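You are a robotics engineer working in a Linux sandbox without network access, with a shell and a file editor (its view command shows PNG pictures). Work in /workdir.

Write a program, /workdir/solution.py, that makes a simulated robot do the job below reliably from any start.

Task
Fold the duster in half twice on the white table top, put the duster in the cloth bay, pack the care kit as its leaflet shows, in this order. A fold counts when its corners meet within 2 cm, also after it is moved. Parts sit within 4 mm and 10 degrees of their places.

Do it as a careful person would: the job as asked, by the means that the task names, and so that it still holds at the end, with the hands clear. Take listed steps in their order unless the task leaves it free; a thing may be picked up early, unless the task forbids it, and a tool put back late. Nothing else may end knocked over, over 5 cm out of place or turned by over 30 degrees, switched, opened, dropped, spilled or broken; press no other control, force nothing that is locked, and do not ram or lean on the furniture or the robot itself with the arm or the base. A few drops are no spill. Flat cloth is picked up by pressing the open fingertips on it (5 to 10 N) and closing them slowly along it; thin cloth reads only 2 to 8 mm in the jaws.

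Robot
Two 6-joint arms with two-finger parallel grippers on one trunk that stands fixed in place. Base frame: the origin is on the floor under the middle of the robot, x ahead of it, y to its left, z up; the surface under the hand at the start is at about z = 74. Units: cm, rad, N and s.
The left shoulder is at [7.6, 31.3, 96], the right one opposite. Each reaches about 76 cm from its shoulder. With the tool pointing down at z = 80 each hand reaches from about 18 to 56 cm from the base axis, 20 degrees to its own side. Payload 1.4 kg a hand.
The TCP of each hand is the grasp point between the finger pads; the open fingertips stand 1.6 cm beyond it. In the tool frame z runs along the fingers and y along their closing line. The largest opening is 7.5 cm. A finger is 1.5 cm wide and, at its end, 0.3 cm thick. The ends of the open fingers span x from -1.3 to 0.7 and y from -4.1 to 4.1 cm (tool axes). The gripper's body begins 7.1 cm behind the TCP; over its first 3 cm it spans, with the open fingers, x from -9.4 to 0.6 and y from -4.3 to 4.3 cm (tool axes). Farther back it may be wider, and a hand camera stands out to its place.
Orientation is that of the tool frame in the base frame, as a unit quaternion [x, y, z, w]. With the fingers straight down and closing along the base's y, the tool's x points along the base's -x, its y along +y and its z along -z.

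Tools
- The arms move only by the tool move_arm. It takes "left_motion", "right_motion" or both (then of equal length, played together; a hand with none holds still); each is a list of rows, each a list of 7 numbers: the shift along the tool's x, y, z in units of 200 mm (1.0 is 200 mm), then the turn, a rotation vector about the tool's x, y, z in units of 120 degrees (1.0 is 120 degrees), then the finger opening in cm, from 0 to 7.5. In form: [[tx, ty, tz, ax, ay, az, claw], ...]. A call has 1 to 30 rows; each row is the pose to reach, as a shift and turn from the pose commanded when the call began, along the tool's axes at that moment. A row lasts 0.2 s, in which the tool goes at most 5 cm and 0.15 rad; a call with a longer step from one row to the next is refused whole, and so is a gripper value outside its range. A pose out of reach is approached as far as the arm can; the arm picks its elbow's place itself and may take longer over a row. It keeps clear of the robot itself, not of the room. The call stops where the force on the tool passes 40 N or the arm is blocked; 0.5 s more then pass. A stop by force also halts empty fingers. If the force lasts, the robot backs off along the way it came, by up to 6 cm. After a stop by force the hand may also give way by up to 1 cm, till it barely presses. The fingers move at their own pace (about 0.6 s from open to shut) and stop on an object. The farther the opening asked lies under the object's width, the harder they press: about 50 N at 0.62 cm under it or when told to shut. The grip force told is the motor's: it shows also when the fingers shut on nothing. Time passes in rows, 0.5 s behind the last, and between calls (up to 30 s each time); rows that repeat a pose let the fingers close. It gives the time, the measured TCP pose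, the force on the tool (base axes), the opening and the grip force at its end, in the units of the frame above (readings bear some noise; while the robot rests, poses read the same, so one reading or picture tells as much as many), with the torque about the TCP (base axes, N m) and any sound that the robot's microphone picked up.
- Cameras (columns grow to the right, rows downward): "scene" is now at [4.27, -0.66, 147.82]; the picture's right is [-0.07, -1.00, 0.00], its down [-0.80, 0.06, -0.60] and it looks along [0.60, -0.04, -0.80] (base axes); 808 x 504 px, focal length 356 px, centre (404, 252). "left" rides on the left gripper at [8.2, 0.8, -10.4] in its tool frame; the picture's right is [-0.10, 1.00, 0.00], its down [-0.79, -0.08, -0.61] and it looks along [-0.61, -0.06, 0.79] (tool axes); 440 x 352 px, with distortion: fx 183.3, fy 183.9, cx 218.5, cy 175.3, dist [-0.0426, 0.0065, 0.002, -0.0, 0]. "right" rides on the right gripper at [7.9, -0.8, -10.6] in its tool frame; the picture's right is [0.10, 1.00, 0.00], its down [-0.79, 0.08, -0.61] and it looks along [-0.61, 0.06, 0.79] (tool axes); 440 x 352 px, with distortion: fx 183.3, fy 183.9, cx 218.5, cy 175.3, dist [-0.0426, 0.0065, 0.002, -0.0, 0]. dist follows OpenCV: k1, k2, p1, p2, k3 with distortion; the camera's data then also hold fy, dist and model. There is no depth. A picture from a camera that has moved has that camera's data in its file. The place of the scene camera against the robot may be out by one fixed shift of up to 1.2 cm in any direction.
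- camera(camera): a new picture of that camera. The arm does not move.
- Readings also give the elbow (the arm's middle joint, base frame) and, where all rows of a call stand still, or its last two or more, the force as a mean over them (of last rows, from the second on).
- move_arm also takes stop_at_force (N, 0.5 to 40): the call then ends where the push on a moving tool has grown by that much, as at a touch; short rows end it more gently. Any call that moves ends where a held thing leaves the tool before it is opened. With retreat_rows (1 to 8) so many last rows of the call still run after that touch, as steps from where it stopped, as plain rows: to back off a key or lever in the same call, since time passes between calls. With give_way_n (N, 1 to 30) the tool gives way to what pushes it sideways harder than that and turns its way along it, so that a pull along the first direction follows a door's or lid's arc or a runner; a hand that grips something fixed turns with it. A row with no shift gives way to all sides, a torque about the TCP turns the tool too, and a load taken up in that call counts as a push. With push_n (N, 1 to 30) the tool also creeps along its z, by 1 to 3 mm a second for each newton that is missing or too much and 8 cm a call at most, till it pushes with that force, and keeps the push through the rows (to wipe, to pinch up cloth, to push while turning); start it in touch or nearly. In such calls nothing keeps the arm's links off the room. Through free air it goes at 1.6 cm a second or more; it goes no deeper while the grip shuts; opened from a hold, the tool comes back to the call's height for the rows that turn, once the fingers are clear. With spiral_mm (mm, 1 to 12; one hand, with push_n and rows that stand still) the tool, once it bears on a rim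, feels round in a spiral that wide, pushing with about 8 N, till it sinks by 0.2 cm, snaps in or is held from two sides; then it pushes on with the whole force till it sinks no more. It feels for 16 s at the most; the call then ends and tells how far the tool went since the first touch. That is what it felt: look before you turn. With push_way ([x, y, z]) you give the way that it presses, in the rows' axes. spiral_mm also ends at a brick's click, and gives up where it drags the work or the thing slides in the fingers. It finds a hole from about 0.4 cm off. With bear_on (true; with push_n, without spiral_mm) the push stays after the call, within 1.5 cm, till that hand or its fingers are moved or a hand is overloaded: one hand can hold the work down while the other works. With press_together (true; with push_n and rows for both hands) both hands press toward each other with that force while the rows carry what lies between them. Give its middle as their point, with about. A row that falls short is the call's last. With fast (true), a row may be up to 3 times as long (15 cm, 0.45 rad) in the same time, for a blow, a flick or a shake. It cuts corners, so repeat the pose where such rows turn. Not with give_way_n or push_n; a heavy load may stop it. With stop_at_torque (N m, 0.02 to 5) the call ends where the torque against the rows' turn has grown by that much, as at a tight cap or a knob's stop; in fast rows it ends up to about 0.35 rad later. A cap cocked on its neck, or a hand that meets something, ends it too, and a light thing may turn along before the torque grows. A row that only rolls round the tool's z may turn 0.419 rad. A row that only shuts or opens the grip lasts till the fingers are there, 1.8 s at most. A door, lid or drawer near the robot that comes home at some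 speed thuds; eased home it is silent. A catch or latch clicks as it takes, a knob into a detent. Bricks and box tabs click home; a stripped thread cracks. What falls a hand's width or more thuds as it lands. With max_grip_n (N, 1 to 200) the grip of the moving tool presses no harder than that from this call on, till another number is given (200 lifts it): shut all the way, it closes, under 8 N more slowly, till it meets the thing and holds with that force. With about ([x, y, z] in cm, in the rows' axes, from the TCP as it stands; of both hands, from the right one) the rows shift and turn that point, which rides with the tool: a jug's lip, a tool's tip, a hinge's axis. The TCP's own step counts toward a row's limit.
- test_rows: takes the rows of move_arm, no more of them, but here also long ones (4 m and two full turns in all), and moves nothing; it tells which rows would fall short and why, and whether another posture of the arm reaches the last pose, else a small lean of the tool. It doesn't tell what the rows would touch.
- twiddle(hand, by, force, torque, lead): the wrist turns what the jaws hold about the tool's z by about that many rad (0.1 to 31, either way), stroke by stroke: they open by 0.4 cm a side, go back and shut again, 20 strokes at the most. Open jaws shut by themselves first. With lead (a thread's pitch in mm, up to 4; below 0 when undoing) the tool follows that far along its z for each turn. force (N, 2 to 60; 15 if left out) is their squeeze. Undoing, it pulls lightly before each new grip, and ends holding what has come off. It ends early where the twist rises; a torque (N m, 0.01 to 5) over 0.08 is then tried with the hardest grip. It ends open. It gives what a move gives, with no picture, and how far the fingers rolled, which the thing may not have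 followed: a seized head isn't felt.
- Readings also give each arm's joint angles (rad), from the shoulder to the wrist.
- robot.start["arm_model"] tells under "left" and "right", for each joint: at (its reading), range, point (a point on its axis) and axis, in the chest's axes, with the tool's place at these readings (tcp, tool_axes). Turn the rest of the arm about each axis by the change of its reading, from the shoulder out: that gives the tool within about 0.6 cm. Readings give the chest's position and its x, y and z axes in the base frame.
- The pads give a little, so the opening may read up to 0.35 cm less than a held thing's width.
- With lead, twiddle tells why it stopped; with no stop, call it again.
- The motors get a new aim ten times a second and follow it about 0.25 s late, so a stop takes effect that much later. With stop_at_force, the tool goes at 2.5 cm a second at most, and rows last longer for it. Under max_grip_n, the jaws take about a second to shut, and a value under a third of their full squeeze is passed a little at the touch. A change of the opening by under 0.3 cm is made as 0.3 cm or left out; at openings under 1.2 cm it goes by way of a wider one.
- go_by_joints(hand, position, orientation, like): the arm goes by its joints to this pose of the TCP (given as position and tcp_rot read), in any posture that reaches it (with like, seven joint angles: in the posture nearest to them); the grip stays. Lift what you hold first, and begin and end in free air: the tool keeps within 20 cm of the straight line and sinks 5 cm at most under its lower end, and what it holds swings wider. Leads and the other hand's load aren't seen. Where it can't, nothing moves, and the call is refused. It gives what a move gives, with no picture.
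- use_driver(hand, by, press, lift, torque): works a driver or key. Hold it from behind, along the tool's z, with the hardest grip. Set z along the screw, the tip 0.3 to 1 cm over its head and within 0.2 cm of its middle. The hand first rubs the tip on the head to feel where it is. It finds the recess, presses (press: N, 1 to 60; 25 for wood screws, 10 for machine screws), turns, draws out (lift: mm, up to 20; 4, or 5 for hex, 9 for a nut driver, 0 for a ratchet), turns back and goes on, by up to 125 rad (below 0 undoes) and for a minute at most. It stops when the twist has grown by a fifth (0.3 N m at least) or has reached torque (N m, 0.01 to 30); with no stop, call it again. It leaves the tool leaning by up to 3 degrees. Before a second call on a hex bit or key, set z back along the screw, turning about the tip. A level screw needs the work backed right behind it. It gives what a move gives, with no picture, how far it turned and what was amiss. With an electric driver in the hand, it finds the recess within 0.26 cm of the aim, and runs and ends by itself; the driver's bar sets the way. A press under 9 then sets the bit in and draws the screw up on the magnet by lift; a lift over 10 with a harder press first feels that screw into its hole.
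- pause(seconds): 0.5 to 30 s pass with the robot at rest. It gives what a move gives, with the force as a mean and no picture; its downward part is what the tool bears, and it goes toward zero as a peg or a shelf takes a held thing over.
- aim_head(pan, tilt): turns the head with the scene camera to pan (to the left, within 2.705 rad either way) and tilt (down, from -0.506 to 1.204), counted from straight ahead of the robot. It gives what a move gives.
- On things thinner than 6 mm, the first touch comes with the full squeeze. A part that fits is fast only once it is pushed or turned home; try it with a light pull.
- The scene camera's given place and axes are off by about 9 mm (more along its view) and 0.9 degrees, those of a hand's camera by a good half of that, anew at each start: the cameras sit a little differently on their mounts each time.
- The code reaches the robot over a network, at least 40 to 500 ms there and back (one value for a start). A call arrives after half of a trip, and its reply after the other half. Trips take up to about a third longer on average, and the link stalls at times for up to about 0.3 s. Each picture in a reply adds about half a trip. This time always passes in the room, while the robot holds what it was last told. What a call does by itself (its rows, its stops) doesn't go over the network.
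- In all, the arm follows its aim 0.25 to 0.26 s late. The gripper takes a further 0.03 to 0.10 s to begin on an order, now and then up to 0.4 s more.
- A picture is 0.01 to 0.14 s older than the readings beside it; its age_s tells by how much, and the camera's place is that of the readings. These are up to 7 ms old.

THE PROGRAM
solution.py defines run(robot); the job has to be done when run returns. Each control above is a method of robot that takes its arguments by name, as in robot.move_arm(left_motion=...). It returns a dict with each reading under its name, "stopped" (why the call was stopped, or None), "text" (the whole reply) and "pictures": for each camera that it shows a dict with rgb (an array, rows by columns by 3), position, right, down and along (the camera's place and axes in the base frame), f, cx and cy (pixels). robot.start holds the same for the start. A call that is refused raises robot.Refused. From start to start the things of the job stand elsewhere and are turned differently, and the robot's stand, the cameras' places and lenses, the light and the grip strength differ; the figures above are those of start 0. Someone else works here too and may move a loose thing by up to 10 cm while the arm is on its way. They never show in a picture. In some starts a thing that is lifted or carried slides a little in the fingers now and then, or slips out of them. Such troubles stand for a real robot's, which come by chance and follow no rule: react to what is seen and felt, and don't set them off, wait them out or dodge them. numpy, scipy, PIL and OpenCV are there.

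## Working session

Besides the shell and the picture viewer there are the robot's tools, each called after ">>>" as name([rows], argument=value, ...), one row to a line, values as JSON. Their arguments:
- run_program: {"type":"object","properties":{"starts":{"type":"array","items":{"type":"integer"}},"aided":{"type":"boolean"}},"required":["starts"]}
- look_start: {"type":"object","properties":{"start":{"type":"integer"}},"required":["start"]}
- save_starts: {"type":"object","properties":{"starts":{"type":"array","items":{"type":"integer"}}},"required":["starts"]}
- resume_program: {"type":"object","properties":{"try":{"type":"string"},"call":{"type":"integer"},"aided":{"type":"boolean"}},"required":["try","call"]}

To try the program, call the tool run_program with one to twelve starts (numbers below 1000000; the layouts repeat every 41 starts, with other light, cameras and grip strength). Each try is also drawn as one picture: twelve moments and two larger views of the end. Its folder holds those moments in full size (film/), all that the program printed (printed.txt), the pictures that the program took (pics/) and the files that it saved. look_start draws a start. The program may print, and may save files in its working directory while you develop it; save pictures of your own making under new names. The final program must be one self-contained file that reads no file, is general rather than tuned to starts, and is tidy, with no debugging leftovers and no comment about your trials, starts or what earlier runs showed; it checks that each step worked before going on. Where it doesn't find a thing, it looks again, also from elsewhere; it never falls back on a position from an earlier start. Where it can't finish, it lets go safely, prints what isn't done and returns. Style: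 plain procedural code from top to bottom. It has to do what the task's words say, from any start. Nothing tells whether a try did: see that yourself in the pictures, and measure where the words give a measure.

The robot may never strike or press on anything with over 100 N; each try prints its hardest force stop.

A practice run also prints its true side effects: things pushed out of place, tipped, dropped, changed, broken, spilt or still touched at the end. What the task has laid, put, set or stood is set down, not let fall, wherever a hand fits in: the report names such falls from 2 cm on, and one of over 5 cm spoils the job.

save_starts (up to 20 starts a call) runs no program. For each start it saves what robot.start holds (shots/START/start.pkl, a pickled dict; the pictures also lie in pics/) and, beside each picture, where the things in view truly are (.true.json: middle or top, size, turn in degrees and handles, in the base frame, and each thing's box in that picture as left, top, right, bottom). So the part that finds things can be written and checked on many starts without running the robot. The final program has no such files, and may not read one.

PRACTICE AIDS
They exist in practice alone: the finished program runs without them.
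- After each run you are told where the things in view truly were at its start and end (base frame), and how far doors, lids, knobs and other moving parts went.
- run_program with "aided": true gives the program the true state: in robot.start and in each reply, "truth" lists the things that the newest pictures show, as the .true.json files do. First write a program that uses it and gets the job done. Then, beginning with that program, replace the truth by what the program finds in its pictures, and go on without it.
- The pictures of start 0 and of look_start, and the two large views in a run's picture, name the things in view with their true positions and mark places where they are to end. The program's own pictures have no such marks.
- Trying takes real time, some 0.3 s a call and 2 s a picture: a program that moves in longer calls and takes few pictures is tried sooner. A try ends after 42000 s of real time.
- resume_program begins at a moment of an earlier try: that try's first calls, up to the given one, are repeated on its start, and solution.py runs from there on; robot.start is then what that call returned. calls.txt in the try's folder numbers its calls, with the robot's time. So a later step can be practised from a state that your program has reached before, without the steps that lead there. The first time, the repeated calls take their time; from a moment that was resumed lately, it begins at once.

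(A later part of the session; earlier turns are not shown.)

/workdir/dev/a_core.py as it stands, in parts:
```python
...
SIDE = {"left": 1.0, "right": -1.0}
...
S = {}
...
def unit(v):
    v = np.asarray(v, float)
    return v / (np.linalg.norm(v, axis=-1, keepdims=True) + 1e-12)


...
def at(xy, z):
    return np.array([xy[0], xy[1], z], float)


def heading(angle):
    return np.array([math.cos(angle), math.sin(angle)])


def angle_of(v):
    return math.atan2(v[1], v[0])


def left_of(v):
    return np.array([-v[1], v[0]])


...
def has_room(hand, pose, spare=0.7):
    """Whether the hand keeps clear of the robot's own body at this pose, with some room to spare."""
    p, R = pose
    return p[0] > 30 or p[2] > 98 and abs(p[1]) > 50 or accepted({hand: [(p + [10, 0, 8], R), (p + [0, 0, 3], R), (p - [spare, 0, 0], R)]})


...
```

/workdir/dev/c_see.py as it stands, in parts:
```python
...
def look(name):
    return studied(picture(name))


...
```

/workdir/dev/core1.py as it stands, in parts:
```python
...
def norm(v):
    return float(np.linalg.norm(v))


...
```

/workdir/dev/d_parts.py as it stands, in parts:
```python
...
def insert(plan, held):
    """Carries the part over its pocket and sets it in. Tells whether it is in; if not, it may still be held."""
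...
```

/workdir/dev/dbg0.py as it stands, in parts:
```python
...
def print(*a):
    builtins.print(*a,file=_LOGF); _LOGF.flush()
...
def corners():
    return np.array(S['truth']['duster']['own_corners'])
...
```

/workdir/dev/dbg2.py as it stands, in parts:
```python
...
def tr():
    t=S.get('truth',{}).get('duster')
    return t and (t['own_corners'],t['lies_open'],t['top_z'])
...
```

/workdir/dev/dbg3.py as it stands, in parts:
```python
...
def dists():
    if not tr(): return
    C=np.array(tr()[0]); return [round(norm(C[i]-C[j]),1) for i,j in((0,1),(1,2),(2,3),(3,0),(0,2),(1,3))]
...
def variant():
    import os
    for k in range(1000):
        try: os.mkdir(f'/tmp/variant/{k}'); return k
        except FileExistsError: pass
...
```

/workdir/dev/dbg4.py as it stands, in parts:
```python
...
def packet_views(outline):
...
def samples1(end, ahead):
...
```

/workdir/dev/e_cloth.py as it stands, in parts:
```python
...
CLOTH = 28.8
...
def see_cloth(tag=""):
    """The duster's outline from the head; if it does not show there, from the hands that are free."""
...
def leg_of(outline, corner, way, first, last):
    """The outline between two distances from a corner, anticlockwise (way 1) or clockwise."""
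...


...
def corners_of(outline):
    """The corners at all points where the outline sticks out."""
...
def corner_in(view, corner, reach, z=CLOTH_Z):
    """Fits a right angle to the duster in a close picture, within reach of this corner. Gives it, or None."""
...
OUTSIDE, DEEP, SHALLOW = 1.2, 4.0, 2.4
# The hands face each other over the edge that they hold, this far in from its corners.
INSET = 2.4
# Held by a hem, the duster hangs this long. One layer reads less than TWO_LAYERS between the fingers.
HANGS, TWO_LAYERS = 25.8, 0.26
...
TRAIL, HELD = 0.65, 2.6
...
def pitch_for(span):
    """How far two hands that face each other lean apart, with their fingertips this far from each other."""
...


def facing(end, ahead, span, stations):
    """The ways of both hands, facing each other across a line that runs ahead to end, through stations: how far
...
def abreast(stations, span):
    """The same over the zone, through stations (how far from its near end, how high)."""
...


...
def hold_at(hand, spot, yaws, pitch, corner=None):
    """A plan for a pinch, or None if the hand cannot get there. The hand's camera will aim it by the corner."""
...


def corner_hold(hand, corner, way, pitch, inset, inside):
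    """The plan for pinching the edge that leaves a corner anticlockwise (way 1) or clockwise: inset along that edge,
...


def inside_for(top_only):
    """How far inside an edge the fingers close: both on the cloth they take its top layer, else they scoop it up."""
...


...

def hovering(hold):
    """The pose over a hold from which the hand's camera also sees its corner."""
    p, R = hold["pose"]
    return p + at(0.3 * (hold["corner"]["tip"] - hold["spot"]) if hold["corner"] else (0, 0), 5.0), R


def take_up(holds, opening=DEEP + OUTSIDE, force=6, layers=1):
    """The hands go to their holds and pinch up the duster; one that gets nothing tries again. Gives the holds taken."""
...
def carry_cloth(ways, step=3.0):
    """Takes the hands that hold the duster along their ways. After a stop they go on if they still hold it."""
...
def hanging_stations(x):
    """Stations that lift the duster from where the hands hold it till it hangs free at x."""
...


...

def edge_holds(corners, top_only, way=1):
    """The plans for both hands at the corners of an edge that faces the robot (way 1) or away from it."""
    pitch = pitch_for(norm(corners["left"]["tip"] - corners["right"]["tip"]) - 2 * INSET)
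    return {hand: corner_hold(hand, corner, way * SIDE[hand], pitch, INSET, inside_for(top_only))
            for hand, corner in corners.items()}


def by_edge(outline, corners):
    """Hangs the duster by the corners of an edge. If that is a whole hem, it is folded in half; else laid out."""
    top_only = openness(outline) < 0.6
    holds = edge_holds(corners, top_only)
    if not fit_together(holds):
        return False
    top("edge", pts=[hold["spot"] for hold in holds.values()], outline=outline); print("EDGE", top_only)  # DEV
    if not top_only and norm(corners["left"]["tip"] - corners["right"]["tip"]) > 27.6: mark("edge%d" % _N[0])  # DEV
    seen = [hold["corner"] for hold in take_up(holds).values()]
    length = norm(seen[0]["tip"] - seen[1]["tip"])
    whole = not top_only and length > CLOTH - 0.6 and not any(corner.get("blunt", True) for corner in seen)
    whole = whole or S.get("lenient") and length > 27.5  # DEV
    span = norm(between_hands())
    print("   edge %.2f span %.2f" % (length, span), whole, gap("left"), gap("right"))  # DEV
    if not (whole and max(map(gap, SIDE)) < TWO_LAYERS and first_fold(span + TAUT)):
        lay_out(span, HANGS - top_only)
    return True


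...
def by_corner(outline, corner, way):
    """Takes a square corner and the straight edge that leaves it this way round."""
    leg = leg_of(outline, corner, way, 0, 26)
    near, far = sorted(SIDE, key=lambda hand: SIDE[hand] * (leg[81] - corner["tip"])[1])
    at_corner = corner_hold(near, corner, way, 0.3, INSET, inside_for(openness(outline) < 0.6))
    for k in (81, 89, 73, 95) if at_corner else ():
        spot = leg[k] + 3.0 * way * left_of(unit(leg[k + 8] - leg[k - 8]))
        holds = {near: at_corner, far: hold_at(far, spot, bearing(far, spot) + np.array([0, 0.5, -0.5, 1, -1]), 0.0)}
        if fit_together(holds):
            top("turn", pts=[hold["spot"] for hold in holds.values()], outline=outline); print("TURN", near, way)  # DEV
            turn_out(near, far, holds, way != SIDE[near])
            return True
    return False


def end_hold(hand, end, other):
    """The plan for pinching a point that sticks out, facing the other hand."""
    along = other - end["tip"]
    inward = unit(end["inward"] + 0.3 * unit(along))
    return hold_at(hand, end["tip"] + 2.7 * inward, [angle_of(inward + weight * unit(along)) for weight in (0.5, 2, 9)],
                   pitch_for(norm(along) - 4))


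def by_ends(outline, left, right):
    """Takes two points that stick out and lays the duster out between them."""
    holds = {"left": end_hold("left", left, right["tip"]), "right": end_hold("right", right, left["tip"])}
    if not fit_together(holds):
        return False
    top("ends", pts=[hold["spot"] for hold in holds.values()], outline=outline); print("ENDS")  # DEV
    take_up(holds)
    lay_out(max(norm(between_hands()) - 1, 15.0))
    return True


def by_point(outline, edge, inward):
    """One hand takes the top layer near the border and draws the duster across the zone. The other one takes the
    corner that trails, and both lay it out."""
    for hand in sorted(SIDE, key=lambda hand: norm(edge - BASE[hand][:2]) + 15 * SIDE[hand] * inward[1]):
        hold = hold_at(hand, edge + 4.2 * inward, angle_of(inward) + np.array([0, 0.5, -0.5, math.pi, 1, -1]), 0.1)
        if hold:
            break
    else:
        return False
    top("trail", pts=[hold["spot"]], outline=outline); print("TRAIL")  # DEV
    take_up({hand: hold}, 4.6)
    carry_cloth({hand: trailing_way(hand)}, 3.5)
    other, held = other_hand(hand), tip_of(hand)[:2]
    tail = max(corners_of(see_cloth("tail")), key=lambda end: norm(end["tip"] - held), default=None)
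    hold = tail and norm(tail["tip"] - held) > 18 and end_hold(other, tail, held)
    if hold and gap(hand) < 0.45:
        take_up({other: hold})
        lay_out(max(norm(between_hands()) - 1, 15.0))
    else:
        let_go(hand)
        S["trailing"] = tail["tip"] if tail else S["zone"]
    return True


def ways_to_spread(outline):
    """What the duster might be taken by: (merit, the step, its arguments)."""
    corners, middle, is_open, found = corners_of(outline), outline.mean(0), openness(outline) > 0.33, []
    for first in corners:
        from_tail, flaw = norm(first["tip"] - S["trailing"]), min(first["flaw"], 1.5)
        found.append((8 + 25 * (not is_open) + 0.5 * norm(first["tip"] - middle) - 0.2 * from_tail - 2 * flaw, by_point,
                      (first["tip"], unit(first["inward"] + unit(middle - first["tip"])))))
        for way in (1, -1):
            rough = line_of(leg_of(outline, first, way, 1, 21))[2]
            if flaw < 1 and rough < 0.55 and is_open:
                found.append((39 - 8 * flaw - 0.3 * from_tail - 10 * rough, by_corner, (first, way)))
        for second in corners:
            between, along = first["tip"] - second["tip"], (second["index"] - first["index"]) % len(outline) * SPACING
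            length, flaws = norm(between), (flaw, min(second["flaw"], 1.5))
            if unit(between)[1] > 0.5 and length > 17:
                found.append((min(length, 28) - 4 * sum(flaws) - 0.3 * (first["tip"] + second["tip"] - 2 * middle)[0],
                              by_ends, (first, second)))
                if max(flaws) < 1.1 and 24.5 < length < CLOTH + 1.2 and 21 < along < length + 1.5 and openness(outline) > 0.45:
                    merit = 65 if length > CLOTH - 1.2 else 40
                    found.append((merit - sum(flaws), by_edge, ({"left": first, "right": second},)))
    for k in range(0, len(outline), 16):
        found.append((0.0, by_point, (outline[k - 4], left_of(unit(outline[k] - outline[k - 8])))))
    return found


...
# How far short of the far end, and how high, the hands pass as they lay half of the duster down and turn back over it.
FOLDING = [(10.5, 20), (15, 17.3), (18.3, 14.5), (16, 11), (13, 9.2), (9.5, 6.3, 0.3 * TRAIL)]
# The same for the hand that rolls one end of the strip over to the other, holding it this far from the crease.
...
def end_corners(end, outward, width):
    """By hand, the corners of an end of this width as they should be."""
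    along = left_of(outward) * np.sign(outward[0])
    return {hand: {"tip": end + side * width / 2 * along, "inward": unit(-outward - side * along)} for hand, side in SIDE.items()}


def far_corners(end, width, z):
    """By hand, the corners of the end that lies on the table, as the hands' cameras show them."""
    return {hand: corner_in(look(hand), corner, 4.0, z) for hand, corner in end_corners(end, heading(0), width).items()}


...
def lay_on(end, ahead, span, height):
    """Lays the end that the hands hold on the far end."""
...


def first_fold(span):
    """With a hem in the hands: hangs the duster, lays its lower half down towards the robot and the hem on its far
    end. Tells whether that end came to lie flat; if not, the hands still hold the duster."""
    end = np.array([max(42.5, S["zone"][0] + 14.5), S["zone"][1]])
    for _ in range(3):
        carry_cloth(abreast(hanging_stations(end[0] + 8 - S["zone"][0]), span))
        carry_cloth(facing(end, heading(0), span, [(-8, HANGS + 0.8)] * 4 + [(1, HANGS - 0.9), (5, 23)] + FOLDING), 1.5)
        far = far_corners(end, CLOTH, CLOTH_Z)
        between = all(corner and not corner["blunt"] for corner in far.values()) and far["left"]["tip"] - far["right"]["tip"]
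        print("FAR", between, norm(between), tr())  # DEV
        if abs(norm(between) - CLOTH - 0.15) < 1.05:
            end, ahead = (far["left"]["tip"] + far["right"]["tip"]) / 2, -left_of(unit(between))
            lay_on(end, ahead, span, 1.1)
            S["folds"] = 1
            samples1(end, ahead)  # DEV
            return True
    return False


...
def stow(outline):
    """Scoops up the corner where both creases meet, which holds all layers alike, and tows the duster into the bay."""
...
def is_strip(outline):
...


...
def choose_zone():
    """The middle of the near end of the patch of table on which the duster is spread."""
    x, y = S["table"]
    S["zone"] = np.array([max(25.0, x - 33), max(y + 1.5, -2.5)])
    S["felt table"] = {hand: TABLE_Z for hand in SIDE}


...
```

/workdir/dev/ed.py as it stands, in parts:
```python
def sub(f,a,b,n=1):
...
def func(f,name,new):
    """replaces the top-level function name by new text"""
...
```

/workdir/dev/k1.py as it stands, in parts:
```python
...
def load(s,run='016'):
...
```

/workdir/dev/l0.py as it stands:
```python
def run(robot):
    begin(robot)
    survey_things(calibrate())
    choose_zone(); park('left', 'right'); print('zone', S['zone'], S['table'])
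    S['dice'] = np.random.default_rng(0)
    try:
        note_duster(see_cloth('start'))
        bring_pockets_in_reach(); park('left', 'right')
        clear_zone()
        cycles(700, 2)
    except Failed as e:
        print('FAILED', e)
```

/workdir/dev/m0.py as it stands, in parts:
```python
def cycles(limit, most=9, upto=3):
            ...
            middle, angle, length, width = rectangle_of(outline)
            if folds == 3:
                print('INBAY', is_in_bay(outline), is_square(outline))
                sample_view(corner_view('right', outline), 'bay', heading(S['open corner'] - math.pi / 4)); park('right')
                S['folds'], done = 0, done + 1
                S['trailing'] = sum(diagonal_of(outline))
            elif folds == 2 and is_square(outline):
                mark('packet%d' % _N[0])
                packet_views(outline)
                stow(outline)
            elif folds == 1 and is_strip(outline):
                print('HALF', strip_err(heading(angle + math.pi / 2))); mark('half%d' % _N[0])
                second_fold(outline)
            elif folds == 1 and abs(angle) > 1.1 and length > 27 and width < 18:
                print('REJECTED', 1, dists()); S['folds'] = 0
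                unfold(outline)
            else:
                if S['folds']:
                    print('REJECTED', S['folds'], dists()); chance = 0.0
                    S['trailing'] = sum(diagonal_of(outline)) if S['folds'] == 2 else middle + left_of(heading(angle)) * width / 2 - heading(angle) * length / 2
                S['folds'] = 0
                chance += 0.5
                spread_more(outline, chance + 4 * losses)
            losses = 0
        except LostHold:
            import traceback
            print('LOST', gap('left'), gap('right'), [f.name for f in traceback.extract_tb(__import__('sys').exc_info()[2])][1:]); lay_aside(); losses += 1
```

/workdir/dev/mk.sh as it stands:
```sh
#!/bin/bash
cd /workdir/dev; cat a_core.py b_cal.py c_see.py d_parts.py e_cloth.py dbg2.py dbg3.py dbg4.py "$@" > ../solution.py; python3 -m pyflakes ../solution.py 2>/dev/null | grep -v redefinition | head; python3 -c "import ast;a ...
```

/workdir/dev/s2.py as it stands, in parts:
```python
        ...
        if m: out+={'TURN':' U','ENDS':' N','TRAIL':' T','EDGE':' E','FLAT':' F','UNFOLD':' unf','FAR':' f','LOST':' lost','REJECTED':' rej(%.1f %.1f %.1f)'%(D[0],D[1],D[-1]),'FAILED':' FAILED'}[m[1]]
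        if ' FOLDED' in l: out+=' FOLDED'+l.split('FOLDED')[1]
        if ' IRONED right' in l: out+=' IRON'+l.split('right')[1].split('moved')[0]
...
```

```bash
cd /workdir/runs; cat > /tmp/z3.py <<'E'
import re,glob,sys,numpy as np
for d in sorted(sum((glob.glob(g+'*') for g in ('080','082','124')),[])):
    grips={i:[] for i in range(4)}; step=0; last=''
    for l in open(d+'/log.txt'):
        m=re.search(r' (TURN|ENDS|TRAIL|EDGE|FLAT|FOLDED|STRIP|HALF)',l)
        if m: last=m[1]; step+=1
        m=re.search(r'FAR .*\((\[\[.*?\]\]), ([\d.]+), ([\d.]+)\)',l)
        if m:
            C=np.array(eval(m[1])); o=np.argsort(C[:,2])[:2]
            hem=np.linalg.norm(C[o[0]]-C[o[1]]); o=sorted(o,key=lambda i:-(i%2))
            print(d.replace('_start','/'),l[:6],'hem %.1f'%hem,' | '.join('%d x%.1f z%.1f %s'%(i,C[i,0],C[i,2]-74,[(step-s,r) for s,r in grips[i]][-4:]) for i in o))
        m=re.search(r'pinch (\w+).*gap ([\d.]+).*\((\d), array\((.*)\)\)',l)
        if m and float(m[2])>0.07:
            r=np.linalg.norm(eval(m[4]))
            if r<9: grips[int(m[3])].append((step,round(float(r),1)))
E
python3 /tmp/z3.py | tr -d ',' | cut -c1-130; grep -m3 "taut" 124_start8/log.txt; python3 -c "
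import json,glob
for t in json.load(open(sorted(glob.glob('/workdir/shots/3/pics/*scene.true.json'))[0])):
    if isinstance(t,dict) and t.get('name')=='duster': print(t)
"
```

```text
080/0  646.7 hem 28.8 3 x42.0 z0.7 [(6 4.0) (4 2.2) (3 3.6) (1 3.8)] | 2 x41.8 z1.5 [(2 3.8) (1 3.4)]
080/0  660.2 hem 28.9 3 x41.7 z0.7 [(6 4.0) (4 2.2) (3 3.6) (1 3.8)] | 2 x41.7 z1.3 [(2 3.8) (1 3.4)]
080/0  673.6 hem 29.0 3 x41.6 z0.7 [(6 4.0) (4 2.2) (3 3.6) (1 3.8)] | 2 x41.4 z1.3 [(2 3.8) (1 3.4)]
080/11  414.1 hem 28.6 3 x43.6 z0.2 [(3 3.1) (1 3.0)] | 0 x43.4 z0.8 [(2 3.8) (1 3.4)]
080/18  371.3 hem 28.6 3 x46.9 z1.6 [(3 4.1) (1 2.5)] | 0 x47.0 z0.2 [(2 3.5) (1 2.4)]
080/21  540.5 hem 28.3 1 x41.5 z0.4 [(2 4.7) (1 2.7)] | 2 x41.8 z0.6 []
080/24  568.4 hem 29.0 1 x41.7 z0.9 [(6 1.7) (5 5.0) (3 5.1) (1 3.6)] | 0 x41.8 z0.7 [(4 2.3) (2 3.6) (1 3.4)]
080/25  813.2 hem 27.5 3 x41.2 z0.1 [(8 3.2) (4 3.5)] | 2 x40.5 z1.1 [(7 3.6) (5 5.4) (3 2.4) (1 6.9)]
080/25  826.9 hem 27.9 3 x41.4 z0.1 [(8 3.2) (4 3.5)] | 2 x40.4 z0.9 [(7 3.6) (5 5.4) (3 2.4) (1 6.9)]
080/25  840.3 hem 28.1 3 x41.3 z0.1 [(8 3.2) (4 3.5)] | 2 x40.4 z0.5 [(7 3.6) (5 5.4) (3 2.4) (1 6.9)]
080/26  365.7 hem 29.0 1 x43.8 z0.3 [(1 3.8)] | 2 x42.6 z1.5 [(1 4.1)]
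080/5  495.4 hem 28.6 1 x42.0 z0.3 [(6 2.7) (5 8.6) (2 2.7) (1 2.9)] | 2 x41.4 z0.1 [(3 2.8) (1 3.4)]
080/8  504.0 hem 27.6 1 x38.6 z0.1 [(6 2.3) (5 2.8) (3 7.8) (1 2.4)] | 0 x42.4 z0.3 [(5 2.9) (4 7.0) (1 3.7)]
080/8  516.2 hem 27.8 1 x39.3 z0.1 [(6 2.3) (5 2.8) (3 7.8) (1 2.4)] | 0 x42.2 z0.3 [(5 2.9) (4 7.0) (1 3.7)]
082/1  444.9 hem 28.7 1 x41.8 z0.3 [(4 1.6) (2 4.2) (1 1.8)] | 0 x41.8 z0.3 [(3 3.3) (1 2.5)]
082/12  963.7 hem 28.5 3 x40.1 z1.7 [(8 5.2) (6 2.1) (3 1.7) (1 0.5)] | 2 x40.4 z0.1 [(5 2.2) (4 4.6) (3 2.3) (1 1.3)]
082/12  978.5 hem 28.6 3 x40.1 z1.7 [(8 5.2) (6 2.1) (3 1.7) (1 0.5)] | 2 x40.6 z0.1 [(5 2.2) (4 4.6) (3 2.3) (1 1.3)]
082/12  993.3 hem 28.7 3 x40.0 z1.6 [(8 5.2) (6 2.1) (3 1.7) (1 0.5)] | 2 x40.4 z0.1 [(5 2.2) (4 4.6) (3 2.3) (1 1.3)]
082/13  331.8 hem 27.3 3 x39.6 z0.1 [(3 2.7) (1 1.3)] | 0 x41.9 z0.6 [(2 3.7) (1 2.8)]
082/13  344.1 hem 27.4 3 x39.6 z0.1 [(3 2.7) (1 1.3)] | 0 x41.6 z0.5 [(2 3.7) (1 2.8)]
082/13  356.4 hem 27.4 3 x39.4 z0.1 [(3 2.7) (1 1.3)] | 0 x41.7 z0.5 [(2 3.7) (1 2.8)]
082/13  467.4 hem 26.9 3 x39.9 z0.1 [(5 2.7) (3 1.3) (1 1.9)] | 0 x41.9 z0.3 [(4 3.7) (3 2.8) (1 3.1)]
082/13  479.6 hem 26.9 3 x39.7 z0.1 [(5 2.7) (3 1.3) (1 1.9)] | 0 x42.0 z0.3 [(4 3.7) (3 2.8) (1 3.1)]
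082/13  491.9 hem 26.8 3 x39.7 z0.1 [(5 2.7) (3 1.3) (1 1.9)] | 0 x41.7 z0.3 [(4 3.7) (3 2.8) (1 3.1)]
082/13  602.4 hem 28.6 3 x39.7 z0.1 [(7 2.7) (5 1.3) (3 1.9) (1 0.9)] | 0 x42.0 z0.2 [(6 3.7) (5 2.8) (3 3.1) (1 2.5)]
082/14  461.3 hem 28.8 1 x41.8 z0.1 [(3 2.1) (1 1.3)] | 0 x42.3 z0.8 [(5 4.3) (4 2.2) (3 2.3) (1 1.7)]
082/15  372.7 hem 28.6 1 x42.4 z0.1 [(2 2.5) (1 4.9)] | 2 x41.3 z0.1 []
082/15  385.1 hem 28.7 1 x42.2 z0.1 [(2 2.5) (1 4.9)] | 2 x40.6 z0.1 []
082/16  501.5 hem 28.3 1 x41.4 z0.1 [(4 2.0) (3 2.4) (1 0.6)] | 2 x42.1 z0.9 [(3 2.1) (1 0.8)]
082/17  494.4 hem 28.1 1 x41.3 z1.3 [(4 1.7) (1 1.1)] | 2 x42.6 z0.2 [(6 3.1) (5 3.4) (3 2.1) (1 1.7)]
082/17  507.5 hem 28.2 1 x41.1 z1.3 [(4 1.7) (1 1.1)] | 2 x42.7 z0.2 [(6 3.1) (5 3.4) (3 2.1) (1 1.7)]
082/17  520.3 hem 28.2 1 x41.1 z1.3 [(4 1.7) (1 1.1)] | 2 x42.5 z0.2 [(6 3.1) (5 3.4) (3 2.1) (1 1.7)]
082/17  643.2 hem 26.4 1 x38.6 z1.3 [(6 1.7) (3 1.1) (1 0.8)] | 2 x42.0 z0.6 [(7 3.4) (5 2.1) (3 1.7) (1 1.9)]
082/17  656.1 hem 26.3 1 x38.5 z1.4 [(6 1.7) (3 1.1) (1 0.8)] | 2 x42.0 z0.6 [(7 3.4) (5 2.1) (3 1.7) (1 1.9)]
082/17  669.0 hem 26.4 1 x38.8 z1.4 [(6 1.7) (3 1.1) (1 0.8)] | 2 x42.2 z0.6 [(7 3.4) (5 2.1) (3 1.7) (1 1.9)]
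082/17  784.3 hem 27.1 1 x41.8 z0.1 [(8 1.7) (5 1.1) (3 0.8) (1 6.2)] | 0 x42.0 z0.8 [(8 4.3) (4 1.8) (2 2.0)]
082/17  797.2 hem 27.4 1 x41.5 z0.1 [(8 1.7) (5 1.1) (3 0.8) (1 6.2)] | 0 x42.1 z1.0 [(8 4.3) (4 1.8) (2 2.0)]
082/17  810.3 hem 27.8 1 x41.7 z0.1 [(8 1.7) (5 1.1) (3 0.8) (1 6.2)] | 0 x42.3 z1.0 [(8 4.3) (4 1.8) (2 2.0)]
082/2  330.1 hem 28.3 3 x40.0 z1.5 [(3 3.4) (1 1.6)] | 0 x42.0 z0.1 [(2 4.4) (1 0.9)]
082/2  342.4 hem 28.2 3 x40.2 z1.6 [(3 3.4) (1 1.6)] | 0 x42.2 z0.1 [(2 4.4) (1 0.9)]
082/2  354.6 hem 28.2 3 x39.9 z1.6 [(3 3.4) (1 1.6)] | 0 x42.1 z0.1 [(2 4.4) (1 0.9)]
082/2  461.3 hem 28.5 3 x41.2 z1.5 [(5 3.4) (3 1.6) (1 1.0)] | 0 x41.9 z0.9 [(4 4.4) (3 0.9) (1 1.8)]
082/2  473.5 hem 28.5 3 x41.0 z1.5 [(5 3.4) (3 1.6) (1 1.0)] | 0 x42.0 z0.8 [(4 4.4) (3 0.9) (1 1.8)]
082/2  485.5 hem 28.5 3 x41.1 z1.5 [(5 3.4) (3 1.6) (1 1.0)] | 0 x41.9 z0.8 [(4 4.4) (3 0.9) (1 1.8)]
082/2  540.5 hem 28.8 1 x41.8 z1.0 [(6 2.9) (3 2.1) (1 1.4)] | 2 x42.3 z0.7 [(3 1.6) (1 1.1)]
082/2  552.8 hem 28.8 1 x41.7 z1.0 [(6 2.9) (3 2.1) (1 1.4)] | 2 x42.2 z0.8 [(3 1.6) (1 1.1)]
082/2  564.9 hem 28.8 1 x41.9 z1.0 [(6 2.9) (3 2.1) (1 1.4)] | 2 x42.3 z0.7 [(3 1.6) (1 1.1)]
082/4  686.4 hem 28.6 1 x42.2 z0.1 [(6 2.4) (5 9.0) (3 0.9) (1 0.4)] | 2 x42.7 z1.1 [(3 1.3) (1 1.5)]
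082/6  389.5 hem 28.8 3 x42.0 z0.9 [(3 4.0) (1 1.8)] | 0 x41.0 z1.8 [(2 3.8) (1 1.7)]
082/6  402.7 hem 28.8 3 x41.9 z0.9 [(3 4.0) (1 1.8)] | 0 x40.9 z1.7 [(2 3.8) (1 1.7)]
082/6  844.6 hem 28.4 3 x41.8 z0.4 [(5 0.6) (4 1.5) (3 0.5) (1 1.7)] | 2 x41.9 z0.1 [(9 1.3) (6 3.9) (5 2.5) (1 2.7)]
082/6  858.0 hem 28.4 3 x41.7 z0.5 [(5 0.6) (4 1.5) (3 0.5) (1 1.7)] | 2 x41.6 z0.1 [(9 1.3) (6 3.9) (5 2.5) (1 2.7)]
082/6  871.1 hem 28.4 3 x41.8 z0.5 [(5 0.6) (4 1.5) (3 0.5) (1 1.7)] | 2 x41.7 z0.1 [(9 1.3) (6 3.9) (5 2.5) (1 2.7)]
082/7  451.5 hem 28.1 1 x42.0 z0.8 [(3 2.8) (1 2.0)] | 0 x42.7 z1.0 [(2 2.8) (1 1.7)]
082/9  865.9 hem 26.7 3 x40.0 z1.6 [(5 2.1) (4 1.0) (3 0.6) (1 1.4)] | 2 x42.6 z0.9 [(6 4.2) (5 2.2) (3 2.9) (1 1.7)]
082/9  879.0 hem 26.8 3 x39.7 z1.7 [(5 2.1) (4 1.0) (3 0.6) (1 1.4)] | 2 x42.0 z0.9 [(6 4.2) (5 2.2) (3 2.9) (1 1.7)]
082/9  892.0 hem 26.8 3 x39.6 z1.7 [(5 2.1) (4 1.0) (3 0.6) (1 1.4)] | 2 x42.2 z0.9 [(6 4.2) (5 2.2) (3 2.9) (1 1.7)]
124/14  426.1 hem 28.1 3 x42.1 z0.1 [(4 3.5) (3 2.3) (1 2.2)] | 0 x41.9 z0.1 [(1 2.5)]
124/15  461.2 hem 27.5 3 x40.8 z1.7 [(4 3.6) (3 3.1) (1 2.5)] | 0 x39.5 z0.3 [(4 2.0) (2 3.8) (1 2.7)]
124/15  474.3 hem 27.7 3 x40.9 z1.7 [(4 3.6) (3 3.1) (1 2.5)] | 0 x39.7 z0.1 [(4 2.0) (2 3.8) (1 2.7)]
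124/15  487.1 hem 27.6 3 x40.8 z1.7 [(4 3.6) (3 3.1) (1 2.5)] | 0 x39.7 z0.1 [(4 2.0) (2 3.8) (1 2.7)]
124/15  600.6 hem 27.4 3 x39.9 z1.9 [(6 3.6) (5 3.1) (3 2.5) (1 0.6)] | 0 x41.5 z0.6 [(6 2.0) (4 3.8) (3 2.7) (1 2.5)]
124/15  613.4 hem 27.4 3 x39.8 z1.9 [(6 3.6) (5 3.1) (3 2.5) (1 0.6)] | 0 x41.5 z0.6 [(6 2.0) (4 3.8) (3 2.7) (1 2.5)]
124/15  625.9 hem 27.5 3 x39.8 z1.9 [(6 3.6) (5 3.1) (3 2.5) (1 0.6)] | 0 x41.5 z0.6 [(6 2.0) (4 3.8) (3 2.7) (1 2.5)]
124/15  692.3 hem 29.3 1 x41.3 z0.7 [(6 2.8) (5 3.5) (3 2.6) (1 2.1)] | 2 x42.2 z0.6 [(3 2.4) (1 2.4)]
124/15  705.0 hem 29.2 1 x41.6 z0.7 [(6 2.8) (5 3.5) (3 2.6) (1 2.1)] | 2 x42.3 z0.6 [(3 2.4) (1 2.4)]
124/15  717.8 hem 29.2 1 x41.5 z0.7 [(6 2.8) (5 3.5) (3 2.6) (1 2.1)] | 2 x42.3 z0.6 [(3 2.4) (1 2.4)]
124/19  442.5 hem 28.8 3 x43.7 z0.1 [(4 5.5) (2 2.1) (1 2.3)] | 2 x42.6 z1.2 [(1 1.9)]
124/2  535.5 hem 26.6 1 x40.4 z0.1 [(6 2.8) (4 4.5) (2 0.1) (1 8.1)] | 2 x40.0 z0.1 [(5 3.9) (3 2.4) (2 2.2)]
124/2  548.1 hem 26.4 1 x40.0 z0.1 [(6 2.8) (4 4.5) (2 0.1) (1 8.1)] | 2 x40.1 z0.1 [(5 3.9) (3 2.4) (2 2.2)]
124/2  560.5 hem 26.6 1 x39.4 z0.1 [(6 2.8) (4 4.5) (2 0.1) (1 8.1)] | 2 x40.5 z0.1 [(5 3.9) (3 2.4) (2 2.2)]
124/3  539.7 hem 28.6 3 x40.2 z2.0 [(6 2.8) (1 4.2)] | 2 x39.9 z0.3 [(5 0.6) (4 7.8) (3 2.2) (1 1.9)]
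124/3  552.5 hem 28.5 3 x40.3 z1.9 [(6 2.8) (1 4.2)] | 2 x39.8 z0.3 [(5 0.6) (4 7.8) (3 2.2) (1 1.9)]
124/3  565.4 hem 28.6 3 x40.3 z1.9 [(6 2.8) (1 4.2)] | 2 x40.0 z0.2 [(5 0.6) (4 7.8) (3 2.2) (1 1.9)]
124/3  624.1 hem 28.9 1 x41.0 z1.4 [(6 7.3) (5 1.8) (3 3.0) (1 2.8)] | 0 x41.1 z0.2 [(4 3.2) (3 2.4) (1 2.2)]
124/4  417.7 hem 27.5 1 x34.3 z0.1 [(2 2.6) (1 5.8)] | 2 x41.0 z0.1 []
124/4  430.9 hem 27.0 1 x33.7 z0.1 [(2 2.6) (1 5.8)] | 2 x40.8 z0.1 []
124/4  444.3 hem 26.8 1 x33.5 z0.1 [(2 2.6) (1 5.8)] | 2 x41.1 z0.1 []
124/5  564.3 hem 27.8 1 x40.7 z1.0 [(6 2.5) (5 4.1) (2 2.7) (1 1.5)] | 0 x40.7 z0.3 [(5 4.5) (4 2.9) (3 6.3) (1 2.4)]
124/5  578.0 hem 27.8 1 x40.7 z1.0 [(6 2.5) (5 4.1) (2 2.7) (1 1.5)] | 0 x40.6 z0.2 [(5 4.5) (4 2.9) (3 6.3) (1 2.4)]
124/5  591.6 hem 27.9 1 x40.5 z1.0 [(6 2.5) (5 4.1) (2 2.7) (1 1.5)] | 0 x40.6 z0.2 [(5 4.5) (4 2.9) (3 6.3) (1 2.4)]
124/5  718.9 hem 27.8 1 x39.9 z1.0 [(7 4.1) (4 2.7) (3 1.5) (1 2.1)] | 0 x41.6 z0.4 [(6 2.9) (5 6.3) (3 2.4) (1 3.2)]
124/5  732.2 hem 27.8 1 x40.0 z1.0 [(7 4.1) (4 2.7) (3 1.5) (1 2.1)] | 0 x41.6 z0.4 [(6 2.9) (5 6.3) (3 2.4) (1 3.2)]
124/5  745.4 hem 27.7 1 x40.0 z1.0 [(7 4.1) (4 2.7) (3 1.5) (1 2.1)] | 0 x41.5 z0.4 [(6 2.9) (5 6.3) (3 2.4) (1 3.2)]
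124/5  871.9 hem 27.6 1 x40.5 z1.0 [(6 2.7) (5 1.5) (3 2.1) (1 1.9)] | 0 x41.3 z0.6 [(7 6.3) (5 2.4) (3 3.2) (1 2.9)]
124/5  885.2 hem 27.6 1 x40.6 z1.0 [(6 2.7) (5 1.5) (3 2.1) (1 1.9)] | 0 x41.5 z0.5 [(7 6.3) (5 2.4) (3 3.2) (1 2.9)]
124/5  898.5 hem 27.6 1 x40.6 z1.0 [(6 2.7) (5 1.5) (3 2.1) (1 1.9)] | 0 x41.4 z0.5 [(7 6.3) (5 2.4) (3 3.2) (1 2.9)]
124/8  610.7 hem 27.9 1 x41.2 z1.4 [(6 2.5) (5 6.6) (3 1.8) (1 1.5)] | 2 x41.2 z1.1 [(3 1.9) (1 2.7)]
124/8  623.4 hem 28.0 1 x41.2 z1.4 [(6 2.5) (5 6.6) (3 1.8) (1 1.5)] | 2 x41.4 z1.0 [(3 1.9) (1 2.7)]
124/8  635.8 hem 28.0 1 x41.2 z1.4 [(6 2.5) (5 6.6) (3 1.8) (1 1.5)] | 2 x41.5 z1.0 [(3 1.9) (1 2.7)]
 269.0 taut at 31.4 0.31 1.23 ([[42.8, 0.0, 74.1], [36.1, -8.9, 74.1], [35.3, 6.0, 74.1], [37.7, 18.0, 76.9]], 0.24, 79.7)
 373.4 taut at 22.0 0.18 0.2 ([[26.7, -11.1, 74.4], [51.0, -23.2, 75.5], [48.5, 4.5, 74.1], [37.2, 12.8, 74.1]], 0.76, 76.1)
 429.7 taut at 25.3 0.2 0.22 ([[55.0, -15.3, 76.1], [42.7, -12.3, 74.1], [32.5, 10.0, 74.1], [55.3, 10.5, 74.2]], 0.66, 78.1)
```

```bash
cd /workdir/runs; cat > /tmp/f.py <<'E'
import cv2,glob,numpy as np
L=[('077_start19',22),('077_start3',27),('082_start7',20),('082_start1',21),('082_start6',18),('124_start14',18),('124_start8',51),('124_start8',63),('124_start2',56),('124_start9',58)]
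ims=[]
for d,n in L:
    f=glob.glob(f'{d}/s{n:03d}_*')[0]; im=cv2.imread(f); im=cv2.resize(im,None,fx=1.3,fy=1.3,interpolation=cv2.INTER_CUBIC)
    cv2.putText(im,f'{d} {n}',(2,12),0,0.45,(0,0,255),1); ims.append(im)
cv2.imwrite('/tmp/m.png',np.vstack([np.hstack(ims[:5]),np.hstack(ims[5:])]))
E
python3 /tmp/f.py
```

```text
(no output)
```

View /tmp/m.png

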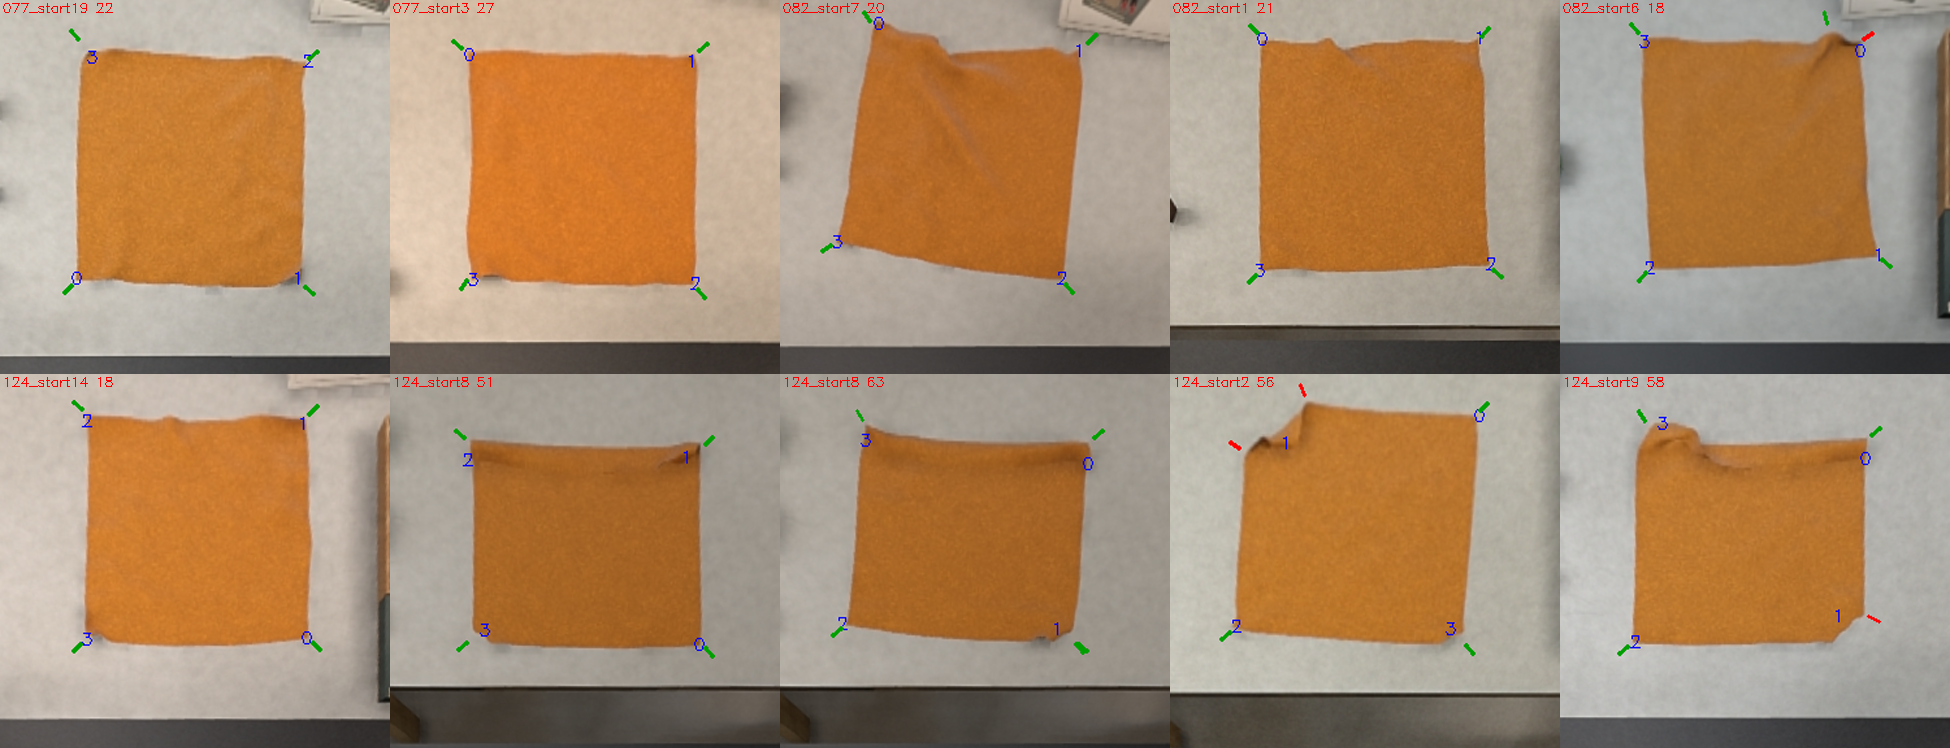

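```bash
cd /workdir/dev; cat ed.py t10.py
cp e_cloth.py e_cloth_v11.py
cat ../runs/{077,080,082,124}*/log.txt | grep -o "pinch.*gap [0-9.]*" | awk '{print $NF}' | sort -n | uniq -c | awk '$2<0.45{printf "%s:%s ",$2,$1}'
```

```text
def sub(f,a,b,n=1):
    s=open('/workdir/dev/'+f).read(); assert s.count(a)>=1,(f,a); open('/workdir/dev/'+f,'w').write(s.replace(a,b) if n==0 else s.replace(a,b,n))
def func(f,name,new):
    """replaces the top-level function name by new text"""
    import re
    s=open('/workdir/dev/'+f).read(); i=s.index('def '+name+'(')
    m=re.search(r'\n\n\n(?=\S)',s[i:]); j=i+m.start() if m else len(s)
    open('/workdir/dev/'+f,'w').write(s[:i]+new.strip('\n')+s[j:] if new.strip() else s[:i]+s[j+3:])
from mock import *
for table in ([51,-12],[66,3],[46,-17],[66,-17]):
    M=load('081_start19','edge12'); S=M.S; S['last step']=''
    S['caddy']=(S['caddy'][0]+M.at(np.array(table)-S['table'],0),S['caddy'][1]); S['table']=np.array(table,float); S['parts']={}; M.choose_zone()
    M.print=lambda *a:None
    print('table',table)
    o=outline_of(M,S['zone']+[17,0],0,29,29); M.spread_more(o,0); print('fold1',S['folds'],S['robot'].t); M.withdraw()
    c=np.array([max(42.5,S['zone'][0]+14.5)-7,S['zone'][1]])
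    M.second_fold(outline_of(M,c,1.57,29,14.5)); print('fold2',S['robot'].t); M.withdraw()
    o=outline_of(M,c+[0,7.2],0,14.6,14.5); M.packet_views(o)
    M.stow(o); print('stow',S['robot'].t); M.withdraw()
0.0:32 0.07:1 0.1:1 0.11:1 0.12:1 0.13:5 0.14:5 0.15:16 0.16:73 0.17:59 0.18:171 0.19:104 0.2:260 0.21:87 0.22:98 0.23:46 0.24:58 0.25:25 0.26:38 0.27:23 0.28:11 0.29:12 0.3:19 0.31:8 0.32:10 0.33:8 0.34:1 0.35:4 0.36:4 0.37:1 0.38:3 0.4:2 0.43:1 0.44:1 
```

```bash
cd /workdir/dev; cat > /tmp/e.py <<'E'
import sys; sys.path.insert(0,'/workdir/dev')
from ed import *
f='e_cloth.py'
sub(f,'''# The hands face each other over the edge that they hold, this far in from its corners.
INSET = 2.4''','''# A pinch leaves a crease, which would curl a corner. So the hands hold an edge this far in from its corners,
# and a point that sticks out this far from its tip.
INSET, OFF_TIP = 5.0, 6.5''')
func(f,'hovering','''
def hovering(hold):
    """The pose over a hold from which the hand's camera also sees its corner."""
    p, R = hold["pose"]
    to_corner = hold["corner"]["tip"] - hold["spot"] if hold["corner"] else np.zeros(2)
    return p + at(unit(to_corner) * max(0.3 * norm(to_corner), norm(to_corner) - 2.5), 5.0), R
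''')
func(f,'edge_holds','''
def edge_holds(corners, top_only, way=1):
    """The plans for both hands at the corners of an edge that faces the robot (way 1) or away from it."""
    pitch = pitch_for(norm(corners["left"]["tip"] - corners["right"]["tip"]) - 2 * INSET)
    return {hand: corner_hold(hand, dict(corner, legs=7.0), way * SIDE[hand], pitch, INSET, inside_for(top_only))
            for hand, corner in corners.items()}
''')
sub(f,'''at_corner = corner_hold(near, corner, way, 0.3, INSET, inside''','''at_corner = corner_hold(near, corner, way, 0.3, min(INSET, 5.0), inside''')
sub(f,'for k in (81, 89, 73, 95) if','for k in (87, 93, 81, 95) if')
func(f,'end_hold','''
def end_hold(hand, outline, end, other):
    """The plan for pinching a point that sticks out, facing the other hand."""
    sides = [next((point for point in leg_of(outline, end, way, 0, 20) if norm(point - end["tip"]) > 8), end["tip"])
             for way in (1, -1)]
    inward = unit(np.mean(sides, 0) - end["tip"] + end["inward"] + unit(other - end["tip"]))
    spot = end["tip"] + OFF_TIP * inward
    return hold_at(hand, spot, [angle_of(inward + weight * unit(other - spot)) for weight in (0.8, 2, 9)],
                   pitch_for(norm(other - spot)))
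''')
sub(f,'''    holds = {"left": end_hold("left", left, right["tip"]), "right": end_hold("right", right, left["tip"])}
''','''    holds = {hand: end_hold(hand, outline, end, other["tip"] + OFF_TIP * other["inward"])
             for hand, end, other in (("left", left, right), ("right", right, left))}
''')
sub(f,'edge + 4.2 * inward','edge + (OFF_TIP - 1) * inward')
sub(f,'''    tail = max(corners_of(see_cloth("tail")), key=lambda end: norm(end["tip"] - held), default=None)
    hold = tail and norm(tail["tip"] - held) > 18 and end_hold(other, tail, held)''','''    outline = see_cloth("tail")
    tail = max(corners_of(outline), key=lambda end: norm(end["tip"] - held), default=None)
    hold = tail and norm(tail["tip"] - held) > 20 and end_hold(other, outline, tail, held)''')
sub(f,'if unit(between)[1] > 0.5 and length > 17:','if unit(between)[1] > 0.5 and length > 22:')
func(f,'first_fold','''
def first_fold(span):
    """With a hem in the hands: hangs the duster, lays its lower half down towards the robot and the hem on its far
    end. Tells whether that end came to lie flat; if not, the hands still hold the duster."""
    end = np.array([max(43.0, S["zone"][0] + 14.5), max(0.5, S["zone"][1])])
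    carry_cloth(abreast(hanging_stations(end[0] + 8 - S["zone"][0]), span))
    carry_cloth(facing(end, heading(0), span, [(-8, HANGS + 2)] + [(-8, HANGS + 0.8)] * 4 + FOLDING), 1.5)
    far = {hand: corner_in(look(hand), corner, 4.0) for hand, corner in end_corners(end, heading(0), CLOTH).items()}
    between = all(far.values()) and far["left"]["tip"] - far["right"]["tip"]
    print("FAR", between, norm(between), tr())  # DEV
    if abs(norm(between) - CLOTH - 0.15) > 1.2:
        return False
    end, ahead = (far["left"]["tip"] + far["right"]["tip"]) / 2, -left_of(unit(between))
    lay_on(end, ahead, span, 1.1)
    S["folds"] = 1
    samples1(end, ahead)  # DEV
    return True
''')
func(f,'far_corners','')
sub(f,'FOLDING = [(10.5, 20)','FOLDING = [(1, HANGS - 0.9), (5, 23), (10.5, 20)')
sub(f,'''"inward": unit(-outward - side * along)} for hand, side in SIDE.items()}''','''"inward": unit(-outward - side * along), "legs": 7.0}
            for hand, side in SIDE.items()}''')
sub(f,'''    whole = not top_only and length > CLOTH - 0.6 and not any(corner.get("blunt", True) for corner in seen)
    whole = whole or S.get("lenient") and length > 27.5  # DEV
''','''    whole = not top_only and length > CLOTH - 0.6 and all("blunt" in corner for corner in seen)
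''')
sub(f,'max(y + 1.5, -2.5)])','max(y + 1.5, -1.5)])')
sub('a_core.py','return p[0] > 30 or p[2] > 98','return p[0] > 33 or p[2] > 98')
sub('m0.py','''                packet_views(outline)
                stow(outline)''','''                good = max(dists()) <= 2.15; print('PACKET', max(dists()))
                packet_views(outline)
                if good: stow(outline)
                else: S['folds'] = -2''')
sub('m0.py','''            elif folds == 1 and is_strip(outline):''','''            elif folds == 1 and is_strip(outline) and sorted(dists())[1] <= 1.8:''')
sub('m0.py',"if S['folds'] == 2 else","if abs(S['folds']) == 2 else")
sub('l0.py','''    S['dice']''','''    globals()['INSET'] = (5.0, 3.8, 6.2)[variant() % 3]; print('INSET', INSET)
    S['dice']''')
sub('l0.py','cycles(700, 2)','cycles(750, 1)')
sub('s2.py',"        if ' FOLDED'","        if ' INSET' in l: out+=' '+l.split('INSET')[1]+':'\n        if ' FOLDED'")
E
python3 /tmp/e.py; grep -n "has_room" d_parts.py | head; ./mk.sh m0.py l0.py; python3 t10.py 2>&1 | tail -20; rm -rf /tmp/variant; mkdir -p /tmp/variant
```

```text
194:        if room > 0.3 and cost < limit and has_room(hand, held_at):
table [51, -12]
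fold1 1 36.800000000000004
fold2 69.2
stow 125.00000000000004
table [66, 3]
fold1 1 36.6
fold2 68.6
stow 123.60000000000002
table [46, -17]
fold1 1 36.800000000000004
fold2 69.2
stow 125.20000000000005
table [66, -17]
fold1 1 36.4
fold2 68.60000000000001
stow 125.60000000000005
```

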